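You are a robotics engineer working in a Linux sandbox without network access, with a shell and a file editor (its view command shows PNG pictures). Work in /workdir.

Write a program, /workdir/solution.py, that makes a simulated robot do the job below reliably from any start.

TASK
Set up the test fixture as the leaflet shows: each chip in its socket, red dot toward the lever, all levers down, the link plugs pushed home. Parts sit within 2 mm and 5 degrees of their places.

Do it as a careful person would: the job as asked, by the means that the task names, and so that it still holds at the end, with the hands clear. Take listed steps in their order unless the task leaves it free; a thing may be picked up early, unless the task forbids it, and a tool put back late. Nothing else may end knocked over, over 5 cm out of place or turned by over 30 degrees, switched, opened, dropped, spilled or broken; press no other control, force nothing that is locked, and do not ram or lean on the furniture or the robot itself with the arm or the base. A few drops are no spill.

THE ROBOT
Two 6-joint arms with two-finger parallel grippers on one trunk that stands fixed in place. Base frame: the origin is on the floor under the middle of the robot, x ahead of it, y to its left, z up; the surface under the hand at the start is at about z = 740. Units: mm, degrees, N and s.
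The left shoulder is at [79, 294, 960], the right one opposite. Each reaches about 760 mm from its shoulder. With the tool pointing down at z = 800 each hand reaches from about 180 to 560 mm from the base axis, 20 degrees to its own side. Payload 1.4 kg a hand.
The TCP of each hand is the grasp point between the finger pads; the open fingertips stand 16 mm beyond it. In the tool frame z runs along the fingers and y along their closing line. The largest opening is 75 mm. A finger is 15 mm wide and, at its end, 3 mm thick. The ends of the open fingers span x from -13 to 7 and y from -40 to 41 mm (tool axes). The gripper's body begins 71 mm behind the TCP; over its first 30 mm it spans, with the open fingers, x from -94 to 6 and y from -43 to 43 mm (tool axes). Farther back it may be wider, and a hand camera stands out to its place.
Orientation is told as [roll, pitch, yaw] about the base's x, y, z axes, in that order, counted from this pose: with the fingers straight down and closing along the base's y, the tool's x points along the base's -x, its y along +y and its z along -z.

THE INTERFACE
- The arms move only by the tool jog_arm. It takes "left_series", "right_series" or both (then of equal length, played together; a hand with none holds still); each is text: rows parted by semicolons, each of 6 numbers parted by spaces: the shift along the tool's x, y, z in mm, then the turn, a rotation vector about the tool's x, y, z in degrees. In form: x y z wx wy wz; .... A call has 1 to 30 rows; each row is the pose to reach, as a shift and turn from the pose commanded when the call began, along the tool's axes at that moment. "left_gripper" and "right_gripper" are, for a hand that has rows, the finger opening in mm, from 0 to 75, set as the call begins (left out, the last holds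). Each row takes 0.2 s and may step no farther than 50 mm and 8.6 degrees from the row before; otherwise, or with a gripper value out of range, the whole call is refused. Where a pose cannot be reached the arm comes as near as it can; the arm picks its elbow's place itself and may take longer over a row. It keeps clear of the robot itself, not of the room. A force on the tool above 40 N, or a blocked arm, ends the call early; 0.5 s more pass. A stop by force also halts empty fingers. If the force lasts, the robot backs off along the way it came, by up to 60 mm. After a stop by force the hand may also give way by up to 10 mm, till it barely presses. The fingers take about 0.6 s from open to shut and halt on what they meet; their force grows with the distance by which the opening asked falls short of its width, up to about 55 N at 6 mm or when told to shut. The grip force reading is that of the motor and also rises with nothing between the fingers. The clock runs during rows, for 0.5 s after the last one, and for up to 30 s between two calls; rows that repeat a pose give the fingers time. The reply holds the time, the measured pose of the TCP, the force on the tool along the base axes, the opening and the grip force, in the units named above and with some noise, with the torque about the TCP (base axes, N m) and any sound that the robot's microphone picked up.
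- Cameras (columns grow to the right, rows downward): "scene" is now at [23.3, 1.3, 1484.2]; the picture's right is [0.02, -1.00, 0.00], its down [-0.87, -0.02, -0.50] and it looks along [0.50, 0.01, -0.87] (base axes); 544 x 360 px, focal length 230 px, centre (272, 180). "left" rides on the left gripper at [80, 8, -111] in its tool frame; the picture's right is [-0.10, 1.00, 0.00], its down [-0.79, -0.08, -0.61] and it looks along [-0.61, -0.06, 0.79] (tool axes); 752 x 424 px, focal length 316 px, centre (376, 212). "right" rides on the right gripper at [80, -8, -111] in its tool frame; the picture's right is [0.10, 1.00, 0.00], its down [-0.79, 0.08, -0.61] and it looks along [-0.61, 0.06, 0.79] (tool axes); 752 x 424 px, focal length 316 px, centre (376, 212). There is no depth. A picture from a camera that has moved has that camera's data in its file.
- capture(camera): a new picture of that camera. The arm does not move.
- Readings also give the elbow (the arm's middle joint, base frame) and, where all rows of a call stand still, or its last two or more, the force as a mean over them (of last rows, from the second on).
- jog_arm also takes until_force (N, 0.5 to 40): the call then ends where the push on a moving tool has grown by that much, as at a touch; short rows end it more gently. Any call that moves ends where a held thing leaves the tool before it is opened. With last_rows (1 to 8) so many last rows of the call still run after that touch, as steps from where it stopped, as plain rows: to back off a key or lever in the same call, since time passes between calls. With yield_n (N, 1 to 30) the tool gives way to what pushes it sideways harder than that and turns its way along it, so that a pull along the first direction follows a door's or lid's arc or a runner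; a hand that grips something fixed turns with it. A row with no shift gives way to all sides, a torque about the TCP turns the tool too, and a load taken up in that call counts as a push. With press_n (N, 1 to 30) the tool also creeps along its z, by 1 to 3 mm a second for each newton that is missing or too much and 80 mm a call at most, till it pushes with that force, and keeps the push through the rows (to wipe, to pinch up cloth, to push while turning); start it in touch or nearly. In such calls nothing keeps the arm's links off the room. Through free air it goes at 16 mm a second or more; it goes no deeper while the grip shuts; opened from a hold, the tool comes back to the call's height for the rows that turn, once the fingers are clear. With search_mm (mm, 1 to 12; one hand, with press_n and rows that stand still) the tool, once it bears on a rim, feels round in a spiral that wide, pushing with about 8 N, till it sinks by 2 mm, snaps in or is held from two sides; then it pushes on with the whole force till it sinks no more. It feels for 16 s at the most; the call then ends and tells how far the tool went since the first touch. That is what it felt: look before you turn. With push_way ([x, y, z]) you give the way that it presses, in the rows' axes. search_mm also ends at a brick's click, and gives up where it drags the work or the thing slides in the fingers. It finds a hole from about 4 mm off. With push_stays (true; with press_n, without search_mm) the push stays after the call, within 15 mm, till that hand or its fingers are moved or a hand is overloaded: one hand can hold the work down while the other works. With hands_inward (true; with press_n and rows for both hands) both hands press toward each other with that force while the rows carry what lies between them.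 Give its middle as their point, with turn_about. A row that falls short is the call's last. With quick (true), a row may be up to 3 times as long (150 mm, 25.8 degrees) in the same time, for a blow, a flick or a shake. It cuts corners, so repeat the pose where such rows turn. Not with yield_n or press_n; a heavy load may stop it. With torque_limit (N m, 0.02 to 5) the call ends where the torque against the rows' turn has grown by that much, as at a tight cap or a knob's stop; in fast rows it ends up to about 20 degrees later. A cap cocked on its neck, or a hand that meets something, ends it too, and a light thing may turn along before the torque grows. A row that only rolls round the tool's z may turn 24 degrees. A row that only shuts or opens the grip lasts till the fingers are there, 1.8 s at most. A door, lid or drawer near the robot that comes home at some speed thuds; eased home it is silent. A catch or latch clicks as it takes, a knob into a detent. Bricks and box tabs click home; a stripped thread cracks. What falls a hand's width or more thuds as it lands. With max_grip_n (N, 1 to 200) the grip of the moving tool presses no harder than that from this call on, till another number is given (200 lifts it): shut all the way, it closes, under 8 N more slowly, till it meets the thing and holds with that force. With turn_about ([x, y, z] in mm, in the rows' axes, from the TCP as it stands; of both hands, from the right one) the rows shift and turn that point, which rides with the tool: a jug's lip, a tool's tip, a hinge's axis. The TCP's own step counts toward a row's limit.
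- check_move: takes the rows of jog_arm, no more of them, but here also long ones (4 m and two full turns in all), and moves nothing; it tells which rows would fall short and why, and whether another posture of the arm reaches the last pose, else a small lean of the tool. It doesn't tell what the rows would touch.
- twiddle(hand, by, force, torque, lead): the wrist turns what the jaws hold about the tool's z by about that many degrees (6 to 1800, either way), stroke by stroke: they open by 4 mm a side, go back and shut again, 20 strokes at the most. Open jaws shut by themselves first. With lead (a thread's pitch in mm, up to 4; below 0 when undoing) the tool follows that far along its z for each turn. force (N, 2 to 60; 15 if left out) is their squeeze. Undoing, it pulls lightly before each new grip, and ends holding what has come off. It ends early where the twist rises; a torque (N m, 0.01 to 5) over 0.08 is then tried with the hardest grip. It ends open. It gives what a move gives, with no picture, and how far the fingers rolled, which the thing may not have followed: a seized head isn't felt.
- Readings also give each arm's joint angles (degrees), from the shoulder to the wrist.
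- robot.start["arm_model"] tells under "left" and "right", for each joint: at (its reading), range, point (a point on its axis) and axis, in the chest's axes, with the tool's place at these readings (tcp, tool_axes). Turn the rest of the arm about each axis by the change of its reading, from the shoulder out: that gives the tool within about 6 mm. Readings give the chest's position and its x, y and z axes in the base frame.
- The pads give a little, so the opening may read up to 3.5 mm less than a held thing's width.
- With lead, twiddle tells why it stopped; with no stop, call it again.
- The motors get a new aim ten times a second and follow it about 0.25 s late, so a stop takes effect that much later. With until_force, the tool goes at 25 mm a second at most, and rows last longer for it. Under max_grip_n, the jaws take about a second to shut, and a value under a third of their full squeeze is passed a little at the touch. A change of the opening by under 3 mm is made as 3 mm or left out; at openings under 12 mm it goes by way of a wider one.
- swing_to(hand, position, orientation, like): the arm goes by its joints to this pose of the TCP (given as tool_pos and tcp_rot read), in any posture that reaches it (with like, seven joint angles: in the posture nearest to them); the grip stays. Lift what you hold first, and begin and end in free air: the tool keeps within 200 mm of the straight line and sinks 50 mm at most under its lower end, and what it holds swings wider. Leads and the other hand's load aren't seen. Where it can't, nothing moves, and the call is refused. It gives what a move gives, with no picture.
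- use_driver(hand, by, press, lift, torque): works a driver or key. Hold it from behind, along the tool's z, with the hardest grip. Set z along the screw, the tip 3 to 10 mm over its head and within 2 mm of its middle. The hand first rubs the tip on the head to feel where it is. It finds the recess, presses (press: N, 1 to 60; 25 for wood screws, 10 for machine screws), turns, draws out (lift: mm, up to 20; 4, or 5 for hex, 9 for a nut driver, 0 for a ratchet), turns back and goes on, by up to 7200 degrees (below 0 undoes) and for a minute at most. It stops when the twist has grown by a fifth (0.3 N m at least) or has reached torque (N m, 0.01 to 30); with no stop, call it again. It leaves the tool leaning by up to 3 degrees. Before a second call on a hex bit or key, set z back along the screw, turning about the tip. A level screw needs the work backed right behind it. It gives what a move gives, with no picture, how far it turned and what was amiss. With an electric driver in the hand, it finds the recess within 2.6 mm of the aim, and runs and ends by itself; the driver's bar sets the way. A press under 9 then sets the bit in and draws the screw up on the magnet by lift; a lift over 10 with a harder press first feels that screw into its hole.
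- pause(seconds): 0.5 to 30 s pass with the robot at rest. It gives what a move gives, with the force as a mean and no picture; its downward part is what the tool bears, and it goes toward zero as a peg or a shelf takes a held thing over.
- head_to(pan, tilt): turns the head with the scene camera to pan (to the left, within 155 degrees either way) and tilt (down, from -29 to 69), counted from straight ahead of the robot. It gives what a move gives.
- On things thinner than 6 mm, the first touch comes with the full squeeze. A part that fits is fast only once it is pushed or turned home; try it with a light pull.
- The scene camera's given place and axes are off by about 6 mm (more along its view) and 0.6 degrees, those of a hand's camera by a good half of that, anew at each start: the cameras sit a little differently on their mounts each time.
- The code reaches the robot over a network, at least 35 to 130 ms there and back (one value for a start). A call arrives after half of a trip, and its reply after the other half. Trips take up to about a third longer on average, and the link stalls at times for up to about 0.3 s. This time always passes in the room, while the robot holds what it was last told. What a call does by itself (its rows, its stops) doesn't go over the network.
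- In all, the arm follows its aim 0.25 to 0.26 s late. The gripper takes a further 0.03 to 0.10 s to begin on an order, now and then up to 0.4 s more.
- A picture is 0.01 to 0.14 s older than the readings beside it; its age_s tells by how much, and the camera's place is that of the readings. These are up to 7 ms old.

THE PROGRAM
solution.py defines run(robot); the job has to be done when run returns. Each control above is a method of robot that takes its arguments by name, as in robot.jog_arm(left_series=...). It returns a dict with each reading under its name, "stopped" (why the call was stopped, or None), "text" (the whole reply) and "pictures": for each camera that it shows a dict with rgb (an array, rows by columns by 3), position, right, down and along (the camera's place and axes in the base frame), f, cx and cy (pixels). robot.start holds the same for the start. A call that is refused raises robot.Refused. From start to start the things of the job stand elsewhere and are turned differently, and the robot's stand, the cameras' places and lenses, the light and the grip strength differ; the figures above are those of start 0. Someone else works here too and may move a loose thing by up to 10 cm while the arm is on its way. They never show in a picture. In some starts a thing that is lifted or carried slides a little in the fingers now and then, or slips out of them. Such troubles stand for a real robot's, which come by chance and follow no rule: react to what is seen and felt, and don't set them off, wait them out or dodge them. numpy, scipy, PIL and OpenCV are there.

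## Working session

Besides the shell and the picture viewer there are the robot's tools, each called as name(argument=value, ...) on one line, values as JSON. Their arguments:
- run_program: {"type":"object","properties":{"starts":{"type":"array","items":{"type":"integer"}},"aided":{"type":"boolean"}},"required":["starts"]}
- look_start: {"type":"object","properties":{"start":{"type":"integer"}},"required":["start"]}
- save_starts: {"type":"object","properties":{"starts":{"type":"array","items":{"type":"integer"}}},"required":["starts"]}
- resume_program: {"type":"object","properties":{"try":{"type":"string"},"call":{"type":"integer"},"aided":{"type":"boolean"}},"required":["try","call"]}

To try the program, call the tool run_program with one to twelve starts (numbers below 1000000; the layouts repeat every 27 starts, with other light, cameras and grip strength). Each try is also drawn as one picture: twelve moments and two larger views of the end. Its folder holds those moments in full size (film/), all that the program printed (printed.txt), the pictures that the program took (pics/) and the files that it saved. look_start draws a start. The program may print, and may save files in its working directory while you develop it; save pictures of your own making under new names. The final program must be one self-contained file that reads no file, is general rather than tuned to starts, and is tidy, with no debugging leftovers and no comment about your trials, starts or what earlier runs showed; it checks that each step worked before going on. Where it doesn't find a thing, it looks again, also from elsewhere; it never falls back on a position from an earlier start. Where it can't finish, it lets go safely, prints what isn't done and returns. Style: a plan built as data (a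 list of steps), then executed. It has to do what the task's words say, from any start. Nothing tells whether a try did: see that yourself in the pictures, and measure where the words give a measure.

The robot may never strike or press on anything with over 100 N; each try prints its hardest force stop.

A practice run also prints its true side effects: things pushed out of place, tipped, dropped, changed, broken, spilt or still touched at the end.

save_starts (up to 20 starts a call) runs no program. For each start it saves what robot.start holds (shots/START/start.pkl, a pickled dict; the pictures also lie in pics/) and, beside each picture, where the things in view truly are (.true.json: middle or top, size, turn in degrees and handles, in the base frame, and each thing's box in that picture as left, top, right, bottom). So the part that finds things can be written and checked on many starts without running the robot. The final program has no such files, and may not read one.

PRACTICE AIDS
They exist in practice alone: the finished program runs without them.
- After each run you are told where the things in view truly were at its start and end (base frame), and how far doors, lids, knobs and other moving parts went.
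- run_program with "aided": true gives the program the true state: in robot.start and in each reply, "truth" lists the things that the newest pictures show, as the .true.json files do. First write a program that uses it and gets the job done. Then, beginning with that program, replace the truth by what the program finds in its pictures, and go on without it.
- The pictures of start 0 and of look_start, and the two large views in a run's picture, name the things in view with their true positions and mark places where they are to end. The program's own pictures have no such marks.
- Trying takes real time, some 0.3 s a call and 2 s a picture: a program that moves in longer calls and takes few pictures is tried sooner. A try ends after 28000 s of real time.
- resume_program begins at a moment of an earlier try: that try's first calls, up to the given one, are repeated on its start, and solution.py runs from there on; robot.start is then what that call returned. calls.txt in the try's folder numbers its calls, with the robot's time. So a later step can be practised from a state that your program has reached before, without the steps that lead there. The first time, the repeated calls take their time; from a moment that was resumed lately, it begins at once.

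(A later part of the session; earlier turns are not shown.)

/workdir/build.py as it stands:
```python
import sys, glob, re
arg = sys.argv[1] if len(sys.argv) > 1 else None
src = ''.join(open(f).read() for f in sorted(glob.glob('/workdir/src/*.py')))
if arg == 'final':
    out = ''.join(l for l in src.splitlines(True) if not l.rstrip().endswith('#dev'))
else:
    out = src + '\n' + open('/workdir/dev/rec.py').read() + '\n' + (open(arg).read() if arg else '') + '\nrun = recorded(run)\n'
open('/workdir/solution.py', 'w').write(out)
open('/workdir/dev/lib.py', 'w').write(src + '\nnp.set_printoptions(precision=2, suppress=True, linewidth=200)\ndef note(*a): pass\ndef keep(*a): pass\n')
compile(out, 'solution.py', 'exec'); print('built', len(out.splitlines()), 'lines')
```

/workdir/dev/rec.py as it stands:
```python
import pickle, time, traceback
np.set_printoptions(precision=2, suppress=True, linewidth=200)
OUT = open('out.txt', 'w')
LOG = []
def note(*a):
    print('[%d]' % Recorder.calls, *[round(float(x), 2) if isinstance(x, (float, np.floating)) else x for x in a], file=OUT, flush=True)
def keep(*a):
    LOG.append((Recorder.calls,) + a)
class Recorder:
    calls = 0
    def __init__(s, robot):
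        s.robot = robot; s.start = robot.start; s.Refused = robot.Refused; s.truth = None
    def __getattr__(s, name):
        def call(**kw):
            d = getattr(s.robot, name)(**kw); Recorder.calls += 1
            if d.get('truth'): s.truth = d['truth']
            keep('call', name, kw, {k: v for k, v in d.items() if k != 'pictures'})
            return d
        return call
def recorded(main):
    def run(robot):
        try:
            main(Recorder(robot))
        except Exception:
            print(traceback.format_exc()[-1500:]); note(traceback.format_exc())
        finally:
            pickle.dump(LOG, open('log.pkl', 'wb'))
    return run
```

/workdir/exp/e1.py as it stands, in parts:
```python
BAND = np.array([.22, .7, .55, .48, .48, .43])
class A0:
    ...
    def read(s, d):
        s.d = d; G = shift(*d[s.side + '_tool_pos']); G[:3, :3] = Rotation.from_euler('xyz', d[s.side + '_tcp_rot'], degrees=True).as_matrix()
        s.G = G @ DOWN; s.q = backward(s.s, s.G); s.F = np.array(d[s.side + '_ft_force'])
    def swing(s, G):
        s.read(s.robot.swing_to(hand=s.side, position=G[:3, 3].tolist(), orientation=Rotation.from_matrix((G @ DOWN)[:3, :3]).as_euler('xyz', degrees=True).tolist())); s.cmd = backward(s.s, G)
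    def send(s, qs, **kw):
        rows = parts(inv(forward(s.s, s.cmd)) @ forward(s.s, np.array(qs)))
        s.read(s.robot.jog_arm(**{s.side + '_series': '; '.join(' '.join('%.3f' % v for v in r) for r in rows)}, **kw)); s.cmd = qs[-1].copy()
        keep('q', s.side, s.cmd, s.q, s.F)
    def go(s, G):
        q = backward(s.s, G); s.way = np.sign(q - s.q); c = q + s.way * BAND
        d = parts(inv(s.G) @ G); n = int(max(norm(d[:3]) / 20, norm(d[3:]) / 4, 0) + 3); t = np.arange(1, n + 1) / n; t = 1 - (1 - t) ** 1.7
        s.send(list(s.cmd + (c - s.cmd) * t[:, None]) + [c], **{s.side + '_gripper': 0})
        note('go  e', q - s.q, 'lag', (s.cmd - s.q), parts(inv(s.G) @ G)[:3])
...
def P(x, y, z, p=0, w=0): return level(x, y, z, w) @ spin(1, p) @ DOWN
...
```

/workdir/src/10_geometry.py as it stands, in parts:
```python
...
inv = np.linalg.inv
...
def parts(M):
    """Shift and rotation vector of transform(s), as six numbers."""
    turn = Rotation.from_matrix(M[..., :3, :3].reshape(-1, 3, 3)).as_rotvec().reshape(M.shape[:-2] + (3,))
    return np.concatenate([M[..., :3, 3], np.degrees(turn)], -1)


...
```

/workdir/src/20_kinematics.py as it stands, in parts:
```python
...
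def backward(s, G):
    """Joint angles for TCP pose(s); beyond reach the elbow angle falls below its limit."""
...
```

```bash
cd /workdir && cat runs/007_start2/out.txt | cut -c1-150; grep -A0 'go  e' runs/007_start7/out.txt | cut -c1-150
```

```text
[3] go  e [-0.07 -0.05  0.17 -0.18  0.11 -0.35] lag [ 0.15  0.65 -0.38 -0.66  0.59  0.08] [-0.19  1.1   0.38]
[4]   it e [ 0.04 -0.05 -0.09  0.47 -0.24 -0.2 ] lag [-0.14 -0.61  0.35 -0.19  0.34 -0.54] [ 1.42 -0.19 -1.06]
[5]   it e [-0.07 -0.07  0.08 -0.47  0.21 -0.04] lag [ 0.11 -0.68 -0.36 -0.08 -0.17 -0.58] [-2.05  0.4   0.2 ]
[6]   it e [ 0.06 -0.08  0.03 -0.32 -0.1   0.1 ] lag [-0.11 -0.76  0.47 -0.71  0.28 -0.44] [-1.09 -1.4  -0.36]
[7]   it e [-0.14 -0.03 -0.02  0.07  0.05  0.16] lag [ 0.04 -0.8   0.45 -0.63 -0.33 -0.38] [-0.47  1.1  -0.15]
[8]   it e [ 0.06 -0.06  0.07 -0.47 -0.03 -0.1 ] lag [-0.11 -0.85  0.54 -0.09  0.35  0.24] [-1.36 -1.2   0.05]
[9] go  e [-0.21  0.14 -0.31  0.05  0.01 -0.12] lag [ 0.01  0.84  0.24 -0.43 -0.47 -0.55] [-1.79  1.2   0.33]
[10]   it e [-0.01 -0.07 -0.35  0.03  0.13  0.12] lag [-0.19  0.78 -0.79  0.42 -0.35 -0.43] [-2.62 -0.49 -1.4 ]
[11]   it e [-0.09  0.02  0.79 -0.48 -0.26 -0.5 ] lag [-0.26 -0.54 -0.   -0.1   0.13 -0.16] [3.34 1.42 2.7 ]
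[12]   it e [ 0.06 -0.08  0.84 -0.24  0.19 -0.24] lag [-0.2  -0.64  1.28 -0.62 -0.2  -0.58] [4.14 1.74 1.97]
[13]   it e [-0.14  0.04 -0.23 -0.03  0.01  0.3 ] lag [ 0.03 -0.59  1.05 -0.65  0.39 -0.28] [-1.87  0.32 -0.18]
[14]   it e [ 0.07 -0.06 -0.12  0.36 -0.09  0.  ] lag [-0.1   0.5  -0.56 -0.26  0.3   0.35] [ 0.66 -0.5  -1.1 ]
[15] go  e [-0.13 -0.19  0.3  -0.55  0.   -0.28] lag [ 0.09  0.51 -0.25 -0.07 -0.48  0.15] [-1.45  0.7   0.09]
[16]   it e [ 0.17 -0.12  0.09 -0.08  0.26  0.24] lag [-0.01 -0.68  0.53 -0.46 -0.22 -0.11] [-0.02 -0.8  -0.63]
[17]   it e [-0.03  0.03 -0.56  0.44  0.03 -0.04] lag [ 0.15 -0.65 -0.03 -0.02  0.41  0.3 ] [-1.97 -0.2  -1.63]
[18]   it e [ 0.12 -0.03 -0.53  0.33 -0.04 -0.11] lag [-0.06  0.53 -0.97  0.71  0.35  0.23] [-1.91 -1.6  -2.08]
[19]   it e [-0.1   0.01  0.18 -0.43 -0.04 -0.13] lag [ 0.08 -0.55 -0.79  0.28  0.34  0.22] [-0.7  0.4  1. ]
[20]   it e [ 0.15  0.08 -0.66  0.67 -0.06 -0.03] lag [-0.02 -0.48 -0.22  0.28  0.33 -0.38] [-0.81 -1.6  -1.94]
[21] go  e [-0.06  0.01 -0.48  0.53  0.14  0.14] lag [ 0.16  0.71  0.07  0.05 -0.34 -0.29] [-1.4   0.5  -1.51]
[22]   it e [ 0.1   0.06 -0.44  0.24 -0.08  0.17] lag [-0.07  0.76 -0.88  0.62  0.3   0.51] [-1.27 -1.69 -1.14]
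[23]   it e [-0.09 -0.05  0.15 -0.47  0.17 -0.04] lag [ 0.09  0.7  -0.72  0.15 -0.22  0.47] [-1.51  0.6   0.54]
[24]   it e [ 0.15  0.02 -0.62  0.58 -0.05 -0.14] lag [-0.03 -0.54 -0.18  0.19  0.34  0.37] [-1.19 -1.6  -2.12]
[25]   it e [ 0.09  0.1  -0.22 -0.25 -0.1   0.12] lag [ 0.26 -0.46 -0.66  0.13  0.29 -0.22] [-1.55 -1.9   0.12]
[26]   it e [-0.02  0.02 -0.23  0.49  0.15 -0.07] lag [ 0.24  0.58 -0.89  0.11 -0.23  0.27] [ 0.26  1.   -0.74]
[27] go  e [ 0.14  0.15 -0.31  0.44 -0.11  0.08] lag [-0.08  0.85  0.24 -0.04  0.37 -0.35] [ 0.94 -1.2  -0.35]
[28]   it e [-0.03 -0.1  -0.17 -0.1   0.15  0.2 ] lag [ 0.14  0.74 -0.61  0.28 -0.23 -0.23] [-2.27 -0.19 -1.  ]
[29]   it e [ 0.17  0.01 -0.05  0.5   0.04  0.14] lag [-0.   -0.55 -0.66  0.11  0.43  0.48] [ 2.13 -0.5  -0.58]
[30]   it e [-0.08 -0.03  0.03  0.06 -0.1  -0.16] lag [ 0.1  -0.59 -0.63  0.45  0.29  0.32] [ 0.19  0.6  -0.07]
[31]   it e [ 0.12 -0.01 -0.14  0.03 -0.01  0.1 ] lag [-0.06 -0.59  0.3   0.47 -0.4  -0.25] [-0.43 -1.3  -0.59]
[32]   it e [ 0.01 -0.03 -0.18 -0.17  0.13  0.14] lag [ 0.18 -0.61 -0.62  0.27 -0.25 -0.2 ] [-2.1  -0.59 -0.53]
[33] go  e [-0.18  0.05 -0.08 -0.31 -0.29 -0.34] lag [ 0.04  0.75 -0.63  0.17  0.19  0.09] [-1.58 -0.01  0.63]
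[34]   it e [ 0.07 -0.19  0.46 -0.19  0.11  0.09] lag [-0.1   0.56 -0.16 -0.58 -0.27 -0.26] [ 1.21  0.3  -0.01]
[35]   it e [-0.02 -0.09  0.06  0.36  0.12  0.25] lag [ 0.16 -0.65  0.5  -0.21  0.5  -0.1 ] [ 0.82  1.19 -0.61]
[36]   it e [-0.09 -0.08  0.01 -0.25 -0.1   0.03] lag [ 0.09 -0.73  0.51  0.13  0.41  0.37] [-1.43 -0.29 -0.22]
[37]   it e [ 0.14 -0.17  0.15 -0.3   0.27  0.05] lag [-0.04 -0.89  0.65 -0.68 -0.11  0.39] [-0.78 -0.9  -0.74]
[38]   it e [-0.13 -0.05 -0.04  0.23 -0.33 -0.17] lag [ 0.05 -0.94  0.61 -0.45  0.05  0.17] [ 0.23  0.7  -0.44]
[39] go  e [0.03 0.05 0.14 0.06 0.19 0.27] lag [-0.19  0.75  0.69 -0.42 -0.29 -0.16] [1.15 0.7  0.79]
[40]   it e [-0.08 -0.14 -0.14 -0.06  0.04  0.03] lag [0.1  0.61 0.55 0.32 0.43 0.37] [-2.2  -0.09 -1.19]
[41]   it e [ 0.06 -0.07  0.07  0.04  0.07 -0.03] lag [-0.12 -0.63 -0.37 -0.34  0.45  0.32] [ 0.37  0.   -0.39]
[42]   it e [-0.16 -0.09  0.13 -0.6  -0.1  -0.1 ] lag [ 0.02 -0.72  0.57 -0.22  0.36  0.24] [-2.34 -0.19  0.41]
[43]   it e [ 0.01  0.02 -0.38  0.2  -0.06 -0.12] lag [-0.16 -0.69  0.18 -0.19 -0.44  0.23] [-1.31 -0.8  -1.16]
[44]   it e [ 0.06 -0.03 -0.15 -0.2  -0.01 -0.13] lag [-0.11 -0.74 -0.59  0.18 -0.45  0.22] [-1.41 -1.4  -0.68]
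[45] go  e [-0.19 -0.21 -0.29  0.13 -0.   -0.04] lag [ 0.03 -0.91  0.26 -0.35  0.48 -0.47] [-4.1   0.92 -0.73]
[46]   it e [ 0.06 -0.15 -0.3   0.14 -0.14  0.15] lag [-0.11 -1.06 -0.74  0.52  0.34 -0.28] [-2.69 -1.78 -1.49]
[47]   it e [-0.11  0.07  0.09 -0.3  -0.03 -0.13] lag [ 0.07 -0.99 -0.66  0.22 -0.42  0.21] [-0.12  0.7   1.07]
[48]   it e [0.18 0.   0.05 0.49 0.31 0.23] lag [ 0.    0.56  0.49  0.1  -0.08 -0.12] [ 2.26  0.2  -0.85]
[49]   it e [-0.04 -0.01 -0.37  0.01  0.01  0.06] lag [0.13 0.55 0.12 0.39 0.4  0.41] [-2.93 -0.69 -0.26]
[50]   it e [ 0.11 -0.05 -0.23 -0.12 -0.05 -0.17] lag [-0.07  0.51 -0.67  0.27  0.34  0.17] [-2.13 -1.9  -0.9 ]
[51] go  e [-0.09  0.   -0.11  0.42  0.13  0.34] lag [ 0.13  0.7   0.44 -0.06 -0.35 -0.09] [0.22 1.4  0.04]
[52]   it e [ 0.13 -0.09 -0.04  0.11 -0.03 -0.12] lag [-0.05  0.61 -0.48  0.49  0.36  0.23] [-0.16 -1.1  -1.05]
[53]   it e [-0.02  0.04  0.03 -0.43 -0.2  -0.18] lag [ 0.15 -0.52 -0.44  0.06  0.18  0.17] [-0.73 -0.9   0.55]
[54]   it e [ 0.09 -0.02 -0.06  0.01  0.1   0.03] lag [-0.09  0.54  0.38 -0.38 -0.28 -0.32] [-0.39 -0.7  -0.46]
[55]   it e [-0.11 -0.04 -0.   -0.07 -0.21  0.01] lag [ 0.07  0.52 -0.44 -0.45  0.18 -0.33] [-0.69  0.2   0.2 ]
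[56]   it e [ 0.01  0.04  0.3   0.38 -0.05  0.27] lag [-0.17 -0.52 -0.14 -0.07 -0.43 -0.07] [3.99 1.31 0.17]
[57] go  e [ 0.26  0.07 -0.49 -0.39 -0.02 -0.04] lag [ 0.04 -0.63  0.06  0.09 -0.5   0.39] [-2.97 -3.41 -1.06]
[58]   it e [ 0.11  0.02 -0.2   0.32  0.26 -0.09] lag [ 0.29  0.58 -0.64 -0.06 -0.22  0.34] [ 0.2  0.3 -0.7]
[59]   it e [-0.03  0.05 -0.23  0.32  0.04 -0.13] lag [ 0.25  0.61 -0.87  0.7   0.42  0.3 ] [-0.1  0.4 -0.7]
[60]   it e [ 0.07 -0.13  0.08 -0.13 -0.13  0.07] lag [-0.11  0.49 -0.79  0.57  0.26 -0.27] [ 0.1 -0.9 -0.4]
[61]   it e [ 0.04  0.01 -0.18  0.22  0.09  0.24] lag [ 0.21 -0.55  0.26 -0.16 -0.3  -0.11] [-0.1 -0.2 -0.7]
[62]   it e [-0.06 -0.06 -0.1  -0.12 -0.08 -0.06] lag [ 0.15 -0.62 -0.54  0.27  0.3   0.28] [-1.1  -0.4  -0.61]
[63] go  e [ 0.28  0.1  -0.4   0.17  0.18  0.48] lag [ 0.06  0.8   0.15 -0.31 -0.3   0.05] [-0.91 -2.1  -0.6 ]
[64]   it e [ 0.04  0.02 -0.44 -0.02  0.01 -0.06] lag [ 0.22  0.82 -0.88  0.36  0.4   0.29] [-2.59 -1.6  -1.12]
[65]   it e [-0.04 -0.31  0.35 -0.4  -0.03 -0.04] lag [ 0.18  0.49 -0.53 -0.01  0.35  0.31] [-0.3  0.  -0.5]
[66]   it e [ 0.09 -0.03 -0.95  0.84 -0.04 -0.21] lag [-0.08 -0.59 -0.51  0.46  0.34  0.14] [-2.38 -1.91 -3.41]
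[67]   it e [-0.1  -0.09 -0.03 -0.15 -0.08 -0.2 ] lag [ 0.08 -0.68 -0.47  0.23  0.3  -0.54] [-1.2 -0.1 -0.5]
[68]   it e [ 0.05  0.01 -0.06  0.32  0.08  0.15] lag [-0.13 -0.67 -0.53 -0.06 -0.3  -0.39] [ 0.9  0.3 -0.3]
[69] wait [-0.11 -0.71 -0.4  -0.15 -0.3  -0.38]
[70] 773 [352.1 119.4 774.8] [-1.   0.1 -3.3] [-0.02 -0.45 -0.27 -0.05 -0.23 -0.18]
[71] 771 [352.4 119.4 774.6] [ 0.4 -0.9 -0.8] [ 0.04 -0.22 -0.17 -0.34 -0.14 -0.12]
[72] 769 [352.7 119.2 774.3] [-1.2  0.9 -0.8] [ 0.02  0.02 -0.1  -0.56 -0.18 -0.15]
[73] 767 [354.  118.6 774.2] [-0.6  0.5  0.5] [ 0.01  0.29  0.03 -0.65 -0.24 -0.16]
[74] 765 [355.7 117.8 773.6] [-1.5 -0.6  0.5] [ 0.06  0.56  0.02 -0.41 -0.16 -0.2 ]
[75] 763 [355.9 117.4 770.9] [-1.1  1.6  1.2] [ 0.02  0.41  0.1  -0.34 -0.16 -0.14]
[76] 761 [356.4 117.4 769.8] [-1.5  0.7  0.4] [ 0.06  0.47  0.25 -0.55 -0.16 -0.2 ]
[77] 759 [357.6 116.6 768.6] [-0.2 -0.2  1.7] [ 0.05  0.63  0.25 -0.35 -0.13 -0.2 ]
[78] 757 [358.1 116.5 766.3] [ 0.3 -0.2  0.7] [ 0.05  0.59  0.26 -0.23 -0.18 -0.2 ]
[79] 755 [358.2 116.9 764.6] [-0.9 -0.3  1.8] [ 0.14  0.59  0.33 -0.39 -0.13 -0.12]
[80] 753 [358.  116.4 762.1] [0.4 0.2 2.4] [ 0.01  0.48  0.39 -0.39 -0.21 -0.15]
[81] 751 [358.7 116.3 760. ] [ 0.4 -0.2  1.4] [ 0.07  0.48  0.39 -0.25 -0.17 -0.18]
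[82] 749 [358.4 116.3 758.7] [ 0.4 -0.5  0.6] [ 0.05  0.63  0.31 -0.33 -0.18 -0.2 ]
[83] 747 [357.9 116.2 756.8] [-1.3  0.   2.6] [ 0.01  0.65  0.3  -0.42 -0.13 -0.14]
[84] 745 [357.9 116.1 756.8] [ 0.  -0.1  4.1] [-0.    0.94  0.36 -0.76 -0.13 -0.16]
[85] 743 [358.1 116.4 756.7] [0.  0.8 4.7] [ 0.06  1.22  0.4  -1.08 -0.13 -0.19]
[86] 741 [357.9 116.1 756.5] [-1.3  0.   5. ] [-0.    1.49  0.43 -1.39 -0.13 -0.16]
[87] 739 [357.9 116.1 756.4] [-1.   1.2  7.1] [ 0.01  1.78  0.45 -1.7  -0.13 -0.25]
[88] 737 [357.8 116.  756.4] [-2.2  1.1  7.6] [-0.02  2.09  0.48 -2.04 -0.13 -0.18]
[89] 739 [357.6 115.7 756.6] [-0.6  0.3  6.1] [-0.07  1.82  0.44 -1.73 -0.13 -0.23]
[90] 743 [357.6 115.7 756.8] [-0.4  0.7  4.6] [-0.07  1.25  0.38 -1.09 -0.13 -0.23]
[91] 747 [358.1 116.1 756.9] [-1.1  0.9  3.4] [ 0.01  0.62  0.37 -0.47 -0.13 -0.14]
[92] 751 [358.1 116.4 757.2] [ 1.1 -1.4  0. ] [ 0.06  0.11  0.22  0.19 -0.13 -0.19]
[93] 755 [355.6 117.4 758. ] [ 1.7  0.1 -0.8] [-0.   -0.37  0.07  0.25 -0.16 -0.16]
[94] 759 [352.8 119.1 759.1] [ 0.  -0.5 -2.5] [ 0.01 -0.87 -0.01  0.02 -0.18 -0.15]
[95] 763 [352.8 118.8 762.5] [ 1.6  0.2 -0.7] [ 0.01 -0.95 -0.04  0.18 -0.09 -0.15]
[96] 767 [352.3 119.4 766.3] [ 0.7  0.4 -1.3] [ 0.06 -0.85 -0.28  0.32 -0.09 -0.11]
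[97] 771 [351.2 119.9 769.4] [-0.4  0.4 -1.1] [ 0.03 -1.06 -0.24  0.12 -0.13 -0.14]
[98] 775 [351.4 119.7 773.6] [-0.8  0.1 -2.5] [-0.   -1.   -0.26  0.18 -0.17 -0.17]
[99] go  e [ 0.06 -0.18 -0.15  0.24  0.05 -0.04] lag [ 0.28 -0.88 -0.7   0.72  0.53  0.39] [-0.3 -0.4 -1.6]
[3] go  e [ 0.09  0.11 -0.04  0.08  0.08 -0.18] lag [ 0.31  0.81 -0.59 -0.4   0.56  0.25] [ 0.71 -0.2   0.49]
--
[9] go  e [-0.02 -0.03  0.05 -0.07 -0.35  0.16] lag [-0.24  0.67  0.6  -0.55  0.13 -0.27] [ 0.28 -0.9  -0.11]
--
[15] go  e [-0.07  0.2  -0.16  0.24 -0.11  0.35] lag [ 0.15  0.9  -0.71 -0.24  0.37 -0.08] [0.72 0.2  0.8 ]
--
[21] go  e [-0.18  0.04 -0.42  0.4   0.07 -0.07] lag [ 0.04 -0.66  0.13 -0.08 -0.41  0.36] [-1.6   1.3  -0.91]
--
[27] go  e [-0.19 -0.13  0.13 -0.04 -0.34  0.19] lag [ 0.03  0.57  0.68 -0.52  0.14 -0.24] [-0.13  0.5  -0.37]
--
[33] go  e [ 0.01 -0.27  0.58 -0.5  -0.27 -0.31] lag [ 0.23  0.43  0.03 -0.02  0.21  0.12] [ 0.76 -0.3  -0.03]
--
[39] go  e [ 0.06  0.13 -0.31 -0.    0.29  0.28] lag [-0.16  0.83  0.24 -0.48 -0.19 -0.15] [-1.3  -0.69  0.05]
--
[45] go  e [-0.13 -0.28 -0.24  0.15  0.    0.14] lag [ 0.09 -0.98  0.31 -0.33  0.48 -0.29] [-4.01  0.33 -1.3 ]
--
[51] go  e [ 0.12  0.1  -0.06 -0.21  0.15  0.06] lag [-0.1   0.8   0.49 -0.69 -0.33 -0.37] [-0.13 -1.2   0.15]
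--
[57] go  e [-0.06 -0.07 -0.11 -0.22  0.1  -0.16] lag [-0.28 -0.77  0.44  0.26 -0.38  0.27] [-1.8  -0.1  -0.61]
--
[63] go  e [-0.33  0.15 -0.21  0.02  0.14 -0.43] lag [-0.11  0.85  0.34 -0.46 -0.34  0.  ] [-2.    1.9   0.29]
--
[99] go  e [-0.08 -0.68  0.45 -0.36 -0.25 -0.18] lag [ 0.14 -1.38 -0.1   0.12  0.23  0.25] [-0.28 -0.28 -2.3 ]
```

```bash
cd /workdir && sed -n '1,/^def P/p' exp/e1.py > exp/a0.py && cp exp/a0.py exp/e2.py && cat >> exp/e2.py <<'E'
def run(robot):
    rng = np.random.default_rng(1)
    a = A0(robot, 'left'); b = A0(robot, 'right'); b.swing(P(300, -400, 980)); a.swing(P(330, 250, 950))
    G = P(490, 60, 850, -20); a.go(G); q0 = backward(a.s, G); I = np.eye(6)
    for j in range(6):
        a.send([a.q] * 2); c = a.cmd + I[j] * BAND * .5; s0 = a.q.copy(); o = []
        for k in range(20):
            c = c + I[j] * .06; a.send([c]); o.append((c[j] - s0[j], a.q[j] - s0[j]))
        note('A', j, np.array(o)[0, 0], np.array(o)[:, 1], 'others', a.q - s0)
    sg = np.array([1, 1, 1, -1, 1, 1.])
    for n in (8, 4, 2, 1):
        o = []
        for k in range(8):
            q = q0 + rng.normal(size=6) * .2; s = q - 1.6 * sg
            a.send([(a.cmd + s) / 2, s, s, s] + [s + (q - s) * i / n for i in range(1, n + 1)] + [q]); o.append((q - a.q) * sg)
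        note('B', n, np.mean(o, 0), 'sd', np.std(o, 0))
    for pat, amp in (((1, -1), 2), ((1, -1), 4), ((1, 1, -1, -1), 1.6), ((1, 1, -1, -1), 2.5)):
        o = []
        for k in range(8):
            q = q0 + rng.normal(size=6) * .2
            a.send([q + sg * BAND * amp * (1 - i / 28) * pat[i % len(pat)] for i in range(29)]); o.append((q - a.q) * sg)
        note('C', pat, amp, np.mean(o, 0), 'sd', np.std(o, 0))
    for j in range(6):
        o = []
        for amp in (1, 1.25, 1.5, 1.75, 2, 2.5, 3):
            for s in (1, -1):
                q = a.q.copy(); a.send([q, q + I[j] * BAND * amp * s, q, q]); o.append((a.q - q) * s)
        o = np.array(o); note('D', j, o[:, j], 'others', abs(o).max(0))
E
python3 build.py exp/e2.py
```

```text
built 217 lines
```

run_program(starts=[2,7])

```text
start 2: the program ran to its end; ended at 236 s after 170 calls; force stops 0; side effects: none; picture: runs/008_start2/film.png
truly, at the start (base frame, mm): white chip middle [552.0, 134.0, 755.0], turned -73.0 degrees; purple chip middle [461.0, 157.0, 755.0], turned 107.0 degrees; grey chip middle [566.0, 88.0, 755.0], turned -73.0 degrees; purple chip middle [489.0, 65.0, 755.0], turned -73.0 degrees; white chip middle [475.0, 111.0, 755.0], turned 107.0 degrees; grey chip middle [538.0, 180.0, 755.0], turned -73.0 degrees; red link plug middle [345.0, -515.0, 747.0], turned -30.0 degrees; yellow link plug middle [462.0, -392.0, 746.0], turned -166.0 degrees; blue link plug middle [522.0, -603.0, 746.0], turned -27.0 degrees; white link plug middle [396.0, -122.0, 746.0], turned -109.0 degrees; socket six lever middle [454.0, -281.0, 801.0], turned to 0.0 degrees (shut 90.0, open 0.0); socket five lever middle [454.0, -231.0, 801.0], turned to 0.0 degrees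 (shut 90.0, open 0.0); socket four lever middle [454.0, -182.0, 801.0], turned to 0.0 degrees (shut 90.0, open 0.0); plug holder middle [414.0, -475.0, 751.0], turned -96.0 degrees; socket three lever middle [454.0, -131.0, 801.0], turned to 0.0 degrees (shut 90.0, open 0.0); socket two lever middle [454.0, -82.0, 801.0], turned to 0.0 degrees (shut 90.0, open 0.0)
truly, at the end (base frame, mm): white chip middle [552.0, 134.0, 755.0], turned -73.0 degrees; purple chip middle [461.0, 157.0, 755.0], turned 107.0 degrees; grey chip middle [566.0, 88.0, 755.0], turned -73.0 degrees; purple chip middle [489.0, 65.0, 755.0], turned -73.0 degrees; white chip middle [475.0, 111.0, 755.0], turned 107.0 degrees; grey chip middle [538.0, 180.0, 755.0], turned -73.0 degrees; red link plug middle [345.0, -515.0, 747.0], turned -30.0 degrees; yellow link plug middle [462.0, -392.0, 746.0], turned -166.0 degrees; blue link plug middle [522.0, -603.0, 746.0], turned -27.0 degrees; white link plug middle [396.0, -122.0, 746.0], turned -109.0 degrees; socket one lever middle [454.0, -31.0, 801.0], turned to 0.0 degrees (shut 90.0, open 0.0); chip rest middle [514.0, 123.0, 748.0], turned -73.0 degrees; socket two lever middle [454.0, -82.0, 801.0], turned to 0.0 degrees (shut 90.0, open 0.0); socket three lever middle [454.0, -131.0, 801.0], turned to 0.0 degrees (shut 90.0, open 0.0); socket four lever middle [454.0, -182.0, 801.0], turned to 0.0 degrees (shut 90.0, open 0.0); plug holder middle [414.0, -475.0, 751.0], turned -96.0 degrees
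truly, parts that move: socket six lever turns from 90 (shut) to 0 (open) degrees: 0 at the start, 0 to 0 on the way, 0 at the end; socket five lever turns from 90 (shut) to 0 (open) degrees: 0 at the start, 0 to 0 on the way, 0 at the end; socket four lever turns from 90 (shut) to 0 (open) degrees: 0 at the start, 0 to 0 on the way, 0 at the end; socket three lever turns from 90 (shut) to 0 (open) degrees: 0 at the start, 0 to 0 on the way, 0 at the end; socket two lever turns from 90 (shut) to 0 (open) degrees: 0 at the start, 0 to 0 on the way, 0 at the end; socket one lever turns from 90 (shut) to 0 (open) degrees: 0 at the start, 0 to 0 on the way, 0 at the end
Traceback (most recent call last):
  File "solution.py", line 154, in run
    main(Recorder(robot))
    ~~~~^^^^^^^^^^^^^^^^^
  File "solution.py", line 208, in run
    a.send([q + sg * BAND * amp * (1 - i / 28) * pat[i % len(pat)] for i in range(29)]); o.append((q - a.q) * sg)
    ~~~~~~^^^^^^^^^^^^^^^^^^^^^^^^^^^^^^^^^^^^^^^^^^^^^^^^^^^^^^^^^^^^^^^^^^^^^^^^^^^^^
  File "solution.py", line 172, in send
    s.read(s.robot.jog_arm(**{s.side + '_series': '; '.join(' '.join('%.3f' % v for v in r) for r in rows)}, **kw)); s.cmd = qs[-1].copy()
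           ~~~~~~~~~~~~~~~^^^^^^^^^^^^^^^^^^^^^^^^^^^^^^^^^^^^^^^^^^^^^^^^^^^^^^^^^^^^^^^^^^^^^^^^^^^^^^^^^^^^^^^^
  File "solution.py", line 146, in call
    d = getattr(s.robot, name)(**kw); Recorder.calls += 1
Refused: row 2 steps farther than a row can; nothing moved

start 7: the program ran to its end; ended at 236 s after 170 calls; force stops 0; side effects: none; picture: runs/008_start7/film.png
truly, at the start (base frame, mm): white chip middle [456.0, 289.0, 755.0], turned -103.0 degrees; purple chip middle [388.0, 354.0, 755.0], turned 77.0 degrees; grey chip middle [445.0, 242.0, 755.0], turned -103.0 degrees; purple chip middle [367.0, 260.0, 755.0], turned -103.0 degrees; white chip middle [378.0, 307.0, 755.0], turned 77.0 degrees; grey chip middle [466.0, 336.0, 755.0], turned -103.0 degrees; red link plug middle [444.0, -223.0, 746.0], turned 70.0 degrees; yellow link plug middle [584.0, -414.0, 746.0], turned -146.0 degrees; blue link plug middle [715.0, -236.0, 746.0], turned 71.0 degrees; white link plug middle [646.0, -276.0, 746.0], turned 147.0 degrees; plug holder middle [490.0, -300.0, 751.0], turned -90.0 degrees; chip rest middle [417.0, 298.0, 748.0], turned -103.0 degrees; socket six lever middle [454.0, -131.0, 801.0], turned to 0.0 degrees (shut 90.0, open 0.0); socket five lever middle [454.0, -81.0, 801.0], turned to 0.0 degrees (shut 90.0, open 0.0)
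truly, at the end (base frame, mm): white chip middle [456.0, 289.0, 755.0], turned -103.0 degrees; purple chip middle [388.0, 354.0, 755.0], turned 77.0 degrees; grey chip middle [445.0, 242.0, 755.0], turned -103.0 degrees; purple chip middle [367.0, 260.0, 755.0], turned -103.0 degrees; white chip middle [378.0, 307.0, 755.0], turned 77.0 degrees; red link plug middle [444.0, -223.0, 746.0], turned 70.0 degrees; yellow link plug middle [584.0, -414.0, 746.0], turned -146.0 degrees; blue link plug middle [715.0, -236.0, 746.0], turned 71.0 degrees; white link plug middle [646.0, -276.0, 746.0], turned 147.0 degrees; socket two lever middle [454.0, 69.0, 801.0], turned to 0.0 degrees (shut 90.0, open 0.0); socket three lever middle [454.0, 19.0, 801.0], turned to 0.0 degrees (shut 90.0, open 0.0); socket one lever middle [454.0, 119.0, 801.0], turned to 0.0 degrees (shut 90.0, open 0.0); socket four lever middle [454.0, -31.0, 801.0], turned to 0.0 degrees (shut 90.0, open 0.0); socket five lever middle [454.0, -81.0, 801.0], turned to 0.0 degrees (shut 90.0, open 0.0); socket six lever middle [454.0, -131.0, 801.0], turned to 0.0 degrees (shut 90.0, open 0.0); chip rest middle [417.0, 298.0, 748.0], turned -103.0 degrees
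truly, parts that move: socket six lever turns from 90 (shut) to 0 (open) degrees: 0 at the start, 0 to 0 on the way, 0 at the end; socket five lever turns from 90 (shut) to 0 (open) degrees: 0 at the start, 0 to 0 on the way, 0 at the end; socket four lever turns from 90 (shut) to 0 (open) degrees: 0 at the start, 0 to 0 on the way, 0 at the end; socket one lever turns from 90 (shut) to 0 (open) degrees: 0 at the start, 0 to 0 on the way, 0 at the end; socket two lever turns from 90 (shut) to 0 (open) degrees: 0 at the start, 0 to 0 on the way, 0 at the end; socket three lever turns from 90 (shut) to 0 (open) degrees: 0 at the start, 0 to 0 on the way, 0 at the end
Traceback (most recent call last):
  File "solution.py", line 154, in run
    main(Recorder(robot))
    ~~~~^^^^^^^^^^^^^^^^^
  File "solution.py", line 208, in run
    a.send([q + sg * BAND * amp * (1 - i / 28) * pat[i % len(pat)] for i in range(29)]); o.append((q - a.q) * sg)
    ~~~~~~^^^^^^^^^^^^^^^^^^^^^^^^^^^^^^^^^^^^^^^^^^^^^^^^^^^^^^^^^^^^^^^^^^^^^^^^^^^^^
  File "solution.py", line 172, in send
    s.read(s.robot.jog_arm(**{s.side + '_series': '; '.join(' '.join('%.3f' % v for v in r) for r in rows)}, **kw)); s.cmd = qs[-1].copy()
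           ~~~~~~~~~~~~~~~^^^^^^^^^^^^^^^^^^^^^^^^^^^^^^^^^^^^^^^^^^^^^^^^^^^^^^^^^^^^^^^^^^^^^^^^^^^^^^^^^^^^^^^^
  File "solution.py", line 146, in call
    d = getattr(s.robot, name)(**kw); Recorder.calls += 1
Refused: row 2 steps farther than a row can; nothing moved
```

```bash
cd /workdir && cat runs/008_start2/out.txt runs/008_start7/out.txt
```

```text
[3] go  e [-0.06 -0.07  0.44 -0.4   0.15 -0.25] lag [ 0.16  0.63 -0.11 -0.88  0.63  0.18] [0.34 1.2  1.25]
[24] A 0 0.19 [0.04 0.1  0.08 0.15 0.32 0.32 0.38 0.39 0.39 0.41 0.46 0.46 0.61 0.63 0.7  0.7  0.69 0.76 0.93 0.92] others [ 0.92 -0.02 -0.06  0.06 -0.02 -0.08]
[45] A 1 0.47 [ 0.06  0.06  0.06  0.08  0.07  0.1   0.01 -0.02 -0.    0.02  0.02  0.02  0.17  0.17  0.18  0.33  0.3   0.31  0.31  0.84] others [0.1  0.84 0.18 0.4  0.07 0.05]
[66] A 2 0.21 [0.76 0.72 0.8  0.86 0.74 0.74 1.24 1.29 1.29 1.28 1.33 1.34 1.34 1.51 1.66 1.69 1.69 2.03 2.04 2.05] others [ 0.   -0.07  2.05 -0.4  -0.05 -0.04]
[87] A 3 0.35 [-0.16 -0.19 -0.04 -0.04  0.11  0.13 -0.03 -0.03  0.    0.1   0.07  0.07  0.07  0.2   0.33  0.79  0.79  0.82  0.87  0.87] others [-0.06 -0.07  0.8   0.87 -0.03 -0.03]
[108] A 4 0.3 [0.12 0.12 0.11 0.3  0.29 0.29 0.29 0.23 0.28 0.28 0.36 0.46 0.46 0.41 0.42 0.37 1.07 1.05 1.04 1.03] others [-0.19 -0.09  0.24 -0.19  1.03 -0.36]
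[129] A 5 0.43 [0.02 0.02 0.03 0.03 0.19 0.19 0.18 0.2  0.2  0.19 0.19 0.19 0.19 0.19 0.22 0.21 0.24 0.75 0.76 0.75] others [-0.05 -0.07  0.82 -0.57  0.03  0.75]
[137] B 8 [ 0.71  1.1  -0.45 -0.23  0.62  0.86] sd [0.07 0.1  0.33 0.21 0.14 0.1 ]
[145] B 4 [ 0.64  0.88 -0.11 -0.07  0.46  0.8 ] sd [0.07 0.18 0.25 0.2  0.09 0.12]
[153] B 2 [ 0.66  0.87 -0.24 -0.22  0.45  0.87] sd [0.13 0.13 0.31 0.25 0.11 0.13]
[161] B 1 [ 0.68  0.82  0.21 -0.05  0.46  0.76] sd [0.13 0.11 0.31 0.31 0.16 0.15]
[169] C (1, -1) 2 [ 0.39  0.27 -0.64 -0.25  0.08  0.44] sd [0.03 0.11 0.19 0.24 0.05 0.06]
[169] Traceback (most recent call last):
  File "solution.py", line 154, in run
    main(Recorder(robot))
    ~~~~^^^^^^^^^^^^^^^^^
  File "solution.py", line 208, in run
    a.send([q + sg * BAND * amp * (1 - i / 28) * pat[i % len(pat)] for i in range(29)]); o.append((q - a.q) * sg)
    ~~~~~~^^^^^^^^^^^^^^^^^^^^^^^^^^^^^^^^^^^^^^^^^^^^^^^^^^^^^^^^^^^^^^^^^^^^^^^^^^^^^
  File "solution.py", line 172, in send
    s.read(s.robot.jog_arm(**{s.side + '_series': '; '.join(' '.join('%.3f' % v for v in r) for r in rows)}, **kw)); s.cmd = qs[-1].copy()
           ~~~~~~~~~~~~~~~^^^^^^^^^^^^^^^^^^^^^^^^^^^^^^^^^^^^^^^^^^^^^^^^^^^^^^^^^^^^^^^^^^^^^^^^^^^^^^^^^^^^^^^^
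  File "solution.py", line 146, in call
    d = getattr(s.robot, name)(**kw); Recorder.calls += 1
    return self._answer()
           ~~~~~~~~~~~~^^
Refused: row 2 steps farther than a row can; nothing moved

[3] go  e [-0.02  0.29 -0.27  0.25 -0.35 -0.16] lag [ 0.2   0.99 -0.82 -0.23  0.13  0.27] [ 1.02 -0.5   1.01]
[24] A 0 0.23 [0.07 0.08 0.16 0.16 0.25 0.25 0.33 0.42 0.48 0.5  0.59 0.59 0.7  0.7  0.92 0.94 1.06 1.07 1.12 1.18] others [ 1.18  0.06 -0.11  0.06  0.02  0.07]
[45] A 1 0.39 [0.08 0.1  0.03 0.1  0.13 0.15 0.15 0.16 0.14 0.18 0.43 0.42 0.42 0.42 0.42 0.46 0.44 0.49 0.73 0.76] others [ 0.03  0.76 -0.06  0.28  0.09  0.01]
[66] A 2 0.51 [0.29 0.7  0.69 0.66 0.72 1.05 1.14 1.22 1.22 1.22 1.23 1.23 1.6  1.69 1.69 1.69 1.59 1.84 1.87 1.89] others [ 0.   -0.11  1.89 -0.56 -0.08 -0.08]
[87] A 3 0.31 [0.07 0.1  0.09 0.09 0.13 0.28 0.34 0.22 0.2  0.2  0.2  0.59 0.61 0.59 0.59 0.6  0.59 0.6  0.58 0.55] others [ 0.1  -0.03  0.55  0.55  0.07  0.07]
[108] A 4 0.3 [0.21 0.21 0.21 0.21 0.3  0.22 0.22 0.2  0.25 0.26 0.54 0.55 0.55 0.55 0.57 0.57 0.77 1.13 1.13 1.13] others [ 0.01 -0.07  0.74 -0.51  1.13 -0.04]
[129] A 5 0.32 [0.01 0.01 0.28 0.28 0.28 0.28 0.27 0.27 0.25 0.25 0.3  0.3  0.3  0.3  0.3  0.96 0.92 0.92 0.92 0.92] others [-0.05 -0.02  0.03  0.08  0.06  0.92]
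[137] B 8 [ 0.45  1.1  -0.44 -0.19  0.41  0.49] sd [0.06 0.06 0.23 0.22 0.13 0.1 ]
[145] B 4 [ 0.43  1.09 -0.46 -0.15  0.37  0.54] sd [0.09 0.13 0.32 0.26 0.08 0.14]
[153] B 2 [ 0.44  1.14 -0.53 -0.19  0.29  0.5 ] sd [0.1  0.14 0.25 0.25 0.14 0.11]
[161] B 1 [ 0.43  0.99 -0.27 -0.04  0.15  0.43] sd [0.07 0.17 0.25 0.4  0.06 0.1 ]
[169] C (1, -1) 2 [ 0.11  0.41 -0.74 -0.34 -0.03  0.22] sd [0.06 0.16 0.31 0.22 0.07 0.11]
[169] Traceback (most recent call last):
  File "solution.py", line 154, in run
    main(Recorder(robot))
    ~~~~^^^^^^^^^^^^^^^^^
  File "solution.py", line 208, in run
    a.send([q + sg * BAND * amp * (1 - i / 28) * pat[i % len(pat)] for i in range(29)]); o.append((q - a.q) * sg)
    ~~~~~~^^^^^^^^^^^^^^^^^^^^^^^^^^^^^^^^^^^^^^^^^^^^^^^^^^^^^^^^^^^^^^^^^^^^^^^^^^^^^
  File "solution.py", line 172, in send
    s.read(s.robot.jog_arm(**{s.side + '_series': '; '.join(' '.join('%.3f' % v for v in r) for r in rows)}, **kw)); s.cmd = qs[-1].copy()
           ~~~~~~~~~~~~~~~^^^^^^^^^^^^^^^^^^^^^^^^^^^^^^^^^^^^^^^^^^^^^^^^^^^^^^^^^^^^^^^^^^^^^^^^^^^^^^^^^^^^^^^^
  File "solution.py", line 146, in call
    d = getattr(s.robot, name)(**kw); Recorder.calls += 1
    return self._answer()
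           ~~~~~~~~~~~~^^
Refused: row 2 steps farther than a row can; nothing moved
```

```bash
cd /workdir && cp exp/a0.py exp/e3.py && cat >> exp/e3.py <<'E'
def run(robot):
    a = A0(robot, 'left'); b = A0(robot, 'right'); b.swing(P(300, -400, 980)); a.swing(P(330, 250, 950))
    G = P(470, 100, 880, -20); a.go(G); I = np.eye(6)
    def raw(rows):
        a.read(robot.jog_arm(left_series='; '.join(' '.join('%.3f' % v for v in r) for r in rows)))
    note(a.d['text'])
    G0 = a.G
    for k in range(6): raw([I[0] * 0]); note('zero', parts(inv(G0) @ a.G))
    for j, st in ((1, .2), (0, .2), (2, .2), (5, .1)):
        raw([I[j] * st * 20, I[j] * st * 40]); G0 = a.G; o = []
        for k in range(30): raw([I[j] * st]); o.append(parts(inv(G0) @ a.G))
        note('step', j, np.array(o)[:, j], 'end', o[-1])
        raw([-I[j] * st * 35, -I[j] * st * 70])
    for j in (1, 0):
        o = []
        for k in range(8):
            raw([I[j] * 10, I[j] * 20]); raw([-I[j] * 10, -I[j] * 20])
            if not k: G0 = a.G
            o.append(parts(inv(G0) @ a.G))
        note('trip', j, np.array(o))
    o = []
    for k in range(8):
        raw([I[2] * -10, I[2] * -20, I[2] * -10, I[2] * 0])
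        if not k: G0 = a.G
        o.append(parts(inv(G0) @ a.G))
    note('trip in one', np.array(o))
E
python3 build.py exp/e3.py
```

```text
built 215 lines
```

run_program(starts=[7])

```text
start 7: the program ran to its end; ended at 158 s after 177 calls; force stops 0; side effects: none; picture: runs/009_start7/film.png
truly, at the start (base frame, mm): white chip middle [456.0, 289.0, 755.0], turned -103.0 degrees; purple chip middle [388.0, 354.0, 755.0], turned 77.0 degrees; grey chip middle [445.0, 242.0, 755.0], turned -103.0 degrees; purple chip middle [367.0, 260.0, 755.0], turned -103.0 degrees; white chip middle [378.0, 307.0, 755.0], turned 77.0 degrees; grey chip middle [466.0, 336.0, 755.0], turned -103.0 degrees; red link plug middle [444.0, -223.0, 746.0], turned 70.0 degrees; yellow link plug middle [584.0, -414.0, 746.0], turned -146.0 degrees; blue link plug middle [715.0, -236.0, 746.0], turned 71.0 degrees; white link plug middle [646.0, -276.0, 746.0], turned 147.0 degrees; plug holder middle [490.0, -300.0, 751.0], turned -90.0 degrees; chip rest middle [417.0, 298.0, 748.0], turned -103.0 degrees; socket six lever middle [454.0, -131.0, 801.0], turned to 0.0 degrees (shut 90.0, open 0.0); socket five lever middle [454.0, -81.0, 801.0], turned to 0.0 degrees (shut 90.0, open 0.0)
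truly, at the end (base frame, mm): white chip middle [456.0, 289.0, 755.0], turned -103.0 degrees; purple chip middle [388.0, 354.0, 755.0], turned 77.0 degrees; grey chip middle [445.0, 242.0, 755.0], turned -103.0 degrees; purple chip middle [367.0, 260.0, 755.0], turned -103.0 degrees; white chip middle [378.0, 307.0, 755.0], turned 77.0 degrees; grey chip middle [466.0, 336.0, 755.0], turned -103.0 degrees; red link plug middle [444.0, -223.0, 746.0], turned 70.0 degrees; yellow link plug middle [584.0, -414.0, 746.0], turned -146.0 degrees; blue link plug middle [715.0, -236.0, 746.0], turned 71.0 degrees; white link plug middle [646.0, -276.0, 746.0], turned 147.0 degrees; socket one lever middle [454.0, 119.0, 801.0], turned to 0.0 degrees (shut 90.0, open 0.0); socket two lever middle [454.0, 69.0, 801.0], turned to 0.0 degrees (shut 90.0, open 0.0); socket three lever middle [454.0, 19.0, 801.0], turned to 0.0 degrees (shut 90.0, open 0.0); socket four lever middle [454.0, -31.0, 801.0], turned to 0.0 degrees (shut 90.0, open 0.0); socket five lever middle [454.0, -81.0, 801.0], turned to 0.0 degrees (shut 90.0, open 0.0); socket six lever middle [454.0, -131.0, 801.0], turned to 0.0 degrees (shut 90.0, open 0.0)
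truly, parts that move: socket six lever turns from 90 (shut) to 0 (open) degrees: 0 at the start, 0 to 0 on the way, 0 at the end; socket five lever turns from 90 (shut) to 0 (open) degrees: 0 at the start, 0 to 0 on the way, 0 at the end; socket four lever turns from 90 (shut) to 0 (open) degrees: 0 at the start, 0 to 0 on the way, 0 at the end; socket one lever turns from 90 (shut) to 0 (open) degrees: 0 at the start, 0 to 0 on the way, 0 at the end; socket two lever turns from 90 (shut) to 0 (open) degrees: 0 at the start, 0 to 0 on the way, 0 at the end; socket three lever turns from 90 (shut) to 0 (open) degrees: 0 at the start, 0 to 0 on the way, 0 at the end
```

```bash
cd /workdir && cat runs/009_start7/out.txt
```

```text
[3] go  e [ 0.13 -0.05  0.01 -0.13  0.13  0.09] lag [ 0.35  0.65 -0.54 -0.61  0.61  0.52] [-0.32 -0.9  -0.31]
[3] time: 5.6
left_tool_pos: [469.8, 100.9, 879.6]
left_tcp_rot: [0.0, -19.8, 0.0]
left_ft_force: [-2.8, 1.3, -0.3]
left_ft_torque: [0.02, 0.1, -0.04]
left_grip_width: 0.0
left_gripper_force: 43.6
left_joint angles: [26.7, 35.5, 0.0, 80.6, 46.1, 98.8, 25.3]
left_elbow: [215.1, 222.0, 1175.1]
right_tool_pos: [299.2, -401.6, 979.7]
right_tcp_rot: [-0.3, -0.2, 0.1]
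right_ft_force: [-2.8, -0.1, -0.5]
right_ft_torque: [-0.01, -0.05, 0.01]
right_grip_width: 75.0
right_gripper_force: 0.0
right_joint angles: [-19.6, 6.0, 0.0, 98.4, 75.4, 90.3, -19.7]
right_elbow: [104.9, -315.9, 1222.9]
left joints allow a turn about the tool's z of: [150.0, -90.0]
chest position: [-0.0, -0.0, 960.0]
chest axes: [[1.0, 0.0, 0.0], [0.0, 1.0, 0.0], [0.0, 0.0, 1.0]]
head pan, tilt: [-9.7, 59.2]
[4] zero [-0.03  0.   -0.09  0.   -0.    0.  ]
[5] zero [-0.13 -0.1  -0.06  0.   -0.    0.  ]
[6] zero [-0.13 -0.2  -0.06  0.   -0.    0.  ]
[7] zero [-0.13 -0.2  -0.06  0.   -0.    0.  ]
[8] zero [-0.22 -0.3  -0.03  0.03 -0.    0.09]
[9] zero [-0.26 -0.4  -0.12  0.03 -0.    0.09]
[40] step 1 [0.   0.1  0.2  1.7  1.7  1.8  1.8  1.9  1.9  2.   2.4  2.4  2.5  2.5  3.2  3.2  3.2  3.4  4.3  4.4  4.4  4.5  4.5  4.6  5.3  5.4  5.4  5.5  6.91 7.01] end [ 1.96  7.01  3.32 -0.5   0.4   0.  ]
[72] step 0 [0.03 1.15 1.15 1.34 1.31 3.34 3.43 3.85 3.85 3.98 4.53 5.56 5.65 5.84 5.62 6.47 6.47 6.56 6.56 7.61 7.74 7.7  7.8  7.93 7.93 8.03 8.03 8.37 8.46 9.42] end [ 9.42  0.7   3.4  -0.23  0.3  -0.09]
[104] step 2 [-0.    0.03  0.62  0.65  0.69  0.76  0.79  0.79  0.6   1.25  1.28  2.49  2.43  2.52  2.56  2.56  2.81  2.81  4.24  4.24  4.28  4.52  4.47  4.47  5.71  5.75  5.75  5.84  5.84  5.84] end [-1.68  0.6   5.84 -0.03 -0.2  -0.09]
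[136] step 5 [0.28 0.37 0.37 0.37 0.37 0.37 0.84 0.84 0.84 0.94 0.94 1.5  1.5  1.5  1.5  1.5  1.5  1.97 2.06 2.06 2.06 2.06 2.06 2.62 2.62 2.62 2.62 2.62 2.62 3.09] end [-2.91 -0.8  -3.88  0.21 -0.42  3.09]
[153] trip 1 [[ 0.    0.    0.   -0.   -0.    0.  ]
 [-0.73  0.29 -0.79  0.04  0.    0.09]
 [-0.27 -0.7  -0.43  0.14 -0.1   0.09]
 [-0.38 -0.4  -0.71  0.14 -0.1   0.09]
 [-1.08 -1.01 -0.87  0.04  0.    0.09]
 [ 0.14 -0.4  -0.48  0.04  0.1   0.09]
 [-0.19 -0.1   0.07 -0.06  0.1   0.09]
 [ 0.21  0.   -0.29  0.04  0.    0.09]]
[169] trip 0 [[-0.    0.    0.   -0.   -0.   -0.  ]
 [ 0.27 -2.1  -1.27  0.1  -0.2   0.  ]
 [-0.67 -2.41 -1.77  0.2  -0.4   0.  ]
 [ 1.05 -2.3  -0.07  0.   -0.1   0.  ]
 [-0.55 -1.6  -1.18  0.1  -0.3   0.  ]
 [ 1.03 -2.   -1.24  0.06 -0.3  -0.09]
 [ 0.1  -2.9  -1.74  0.16 -0.4  -0.09]
 [ 0.64 -2.2  -0.02  0.1  -0.2   0.  ]]
[177] trip in one [[ 0.    0.    0.   -0.   -0.   -0.  ]
 [-0.64 -0.4  -0.29 -0.   -0.1  -0.  ]
 [-3.04 -1.21 -1.    0.26 -0.5  -0.09]
 [-2.51 -0.7  -1.3   0.16 -0.3  -0.09]
 [-2.21 -0.3  -0.78  0.06 -0.2  -0.09]
 [-2.22 -0.81 -0.24  0.06 -0.3  -0.09]
 [-3.16 -0.91  0.11  0.16 -0.5  -0.09]
 [-3.3  -0.41 -0.26  0.16 -0.4  -0.09]]
```

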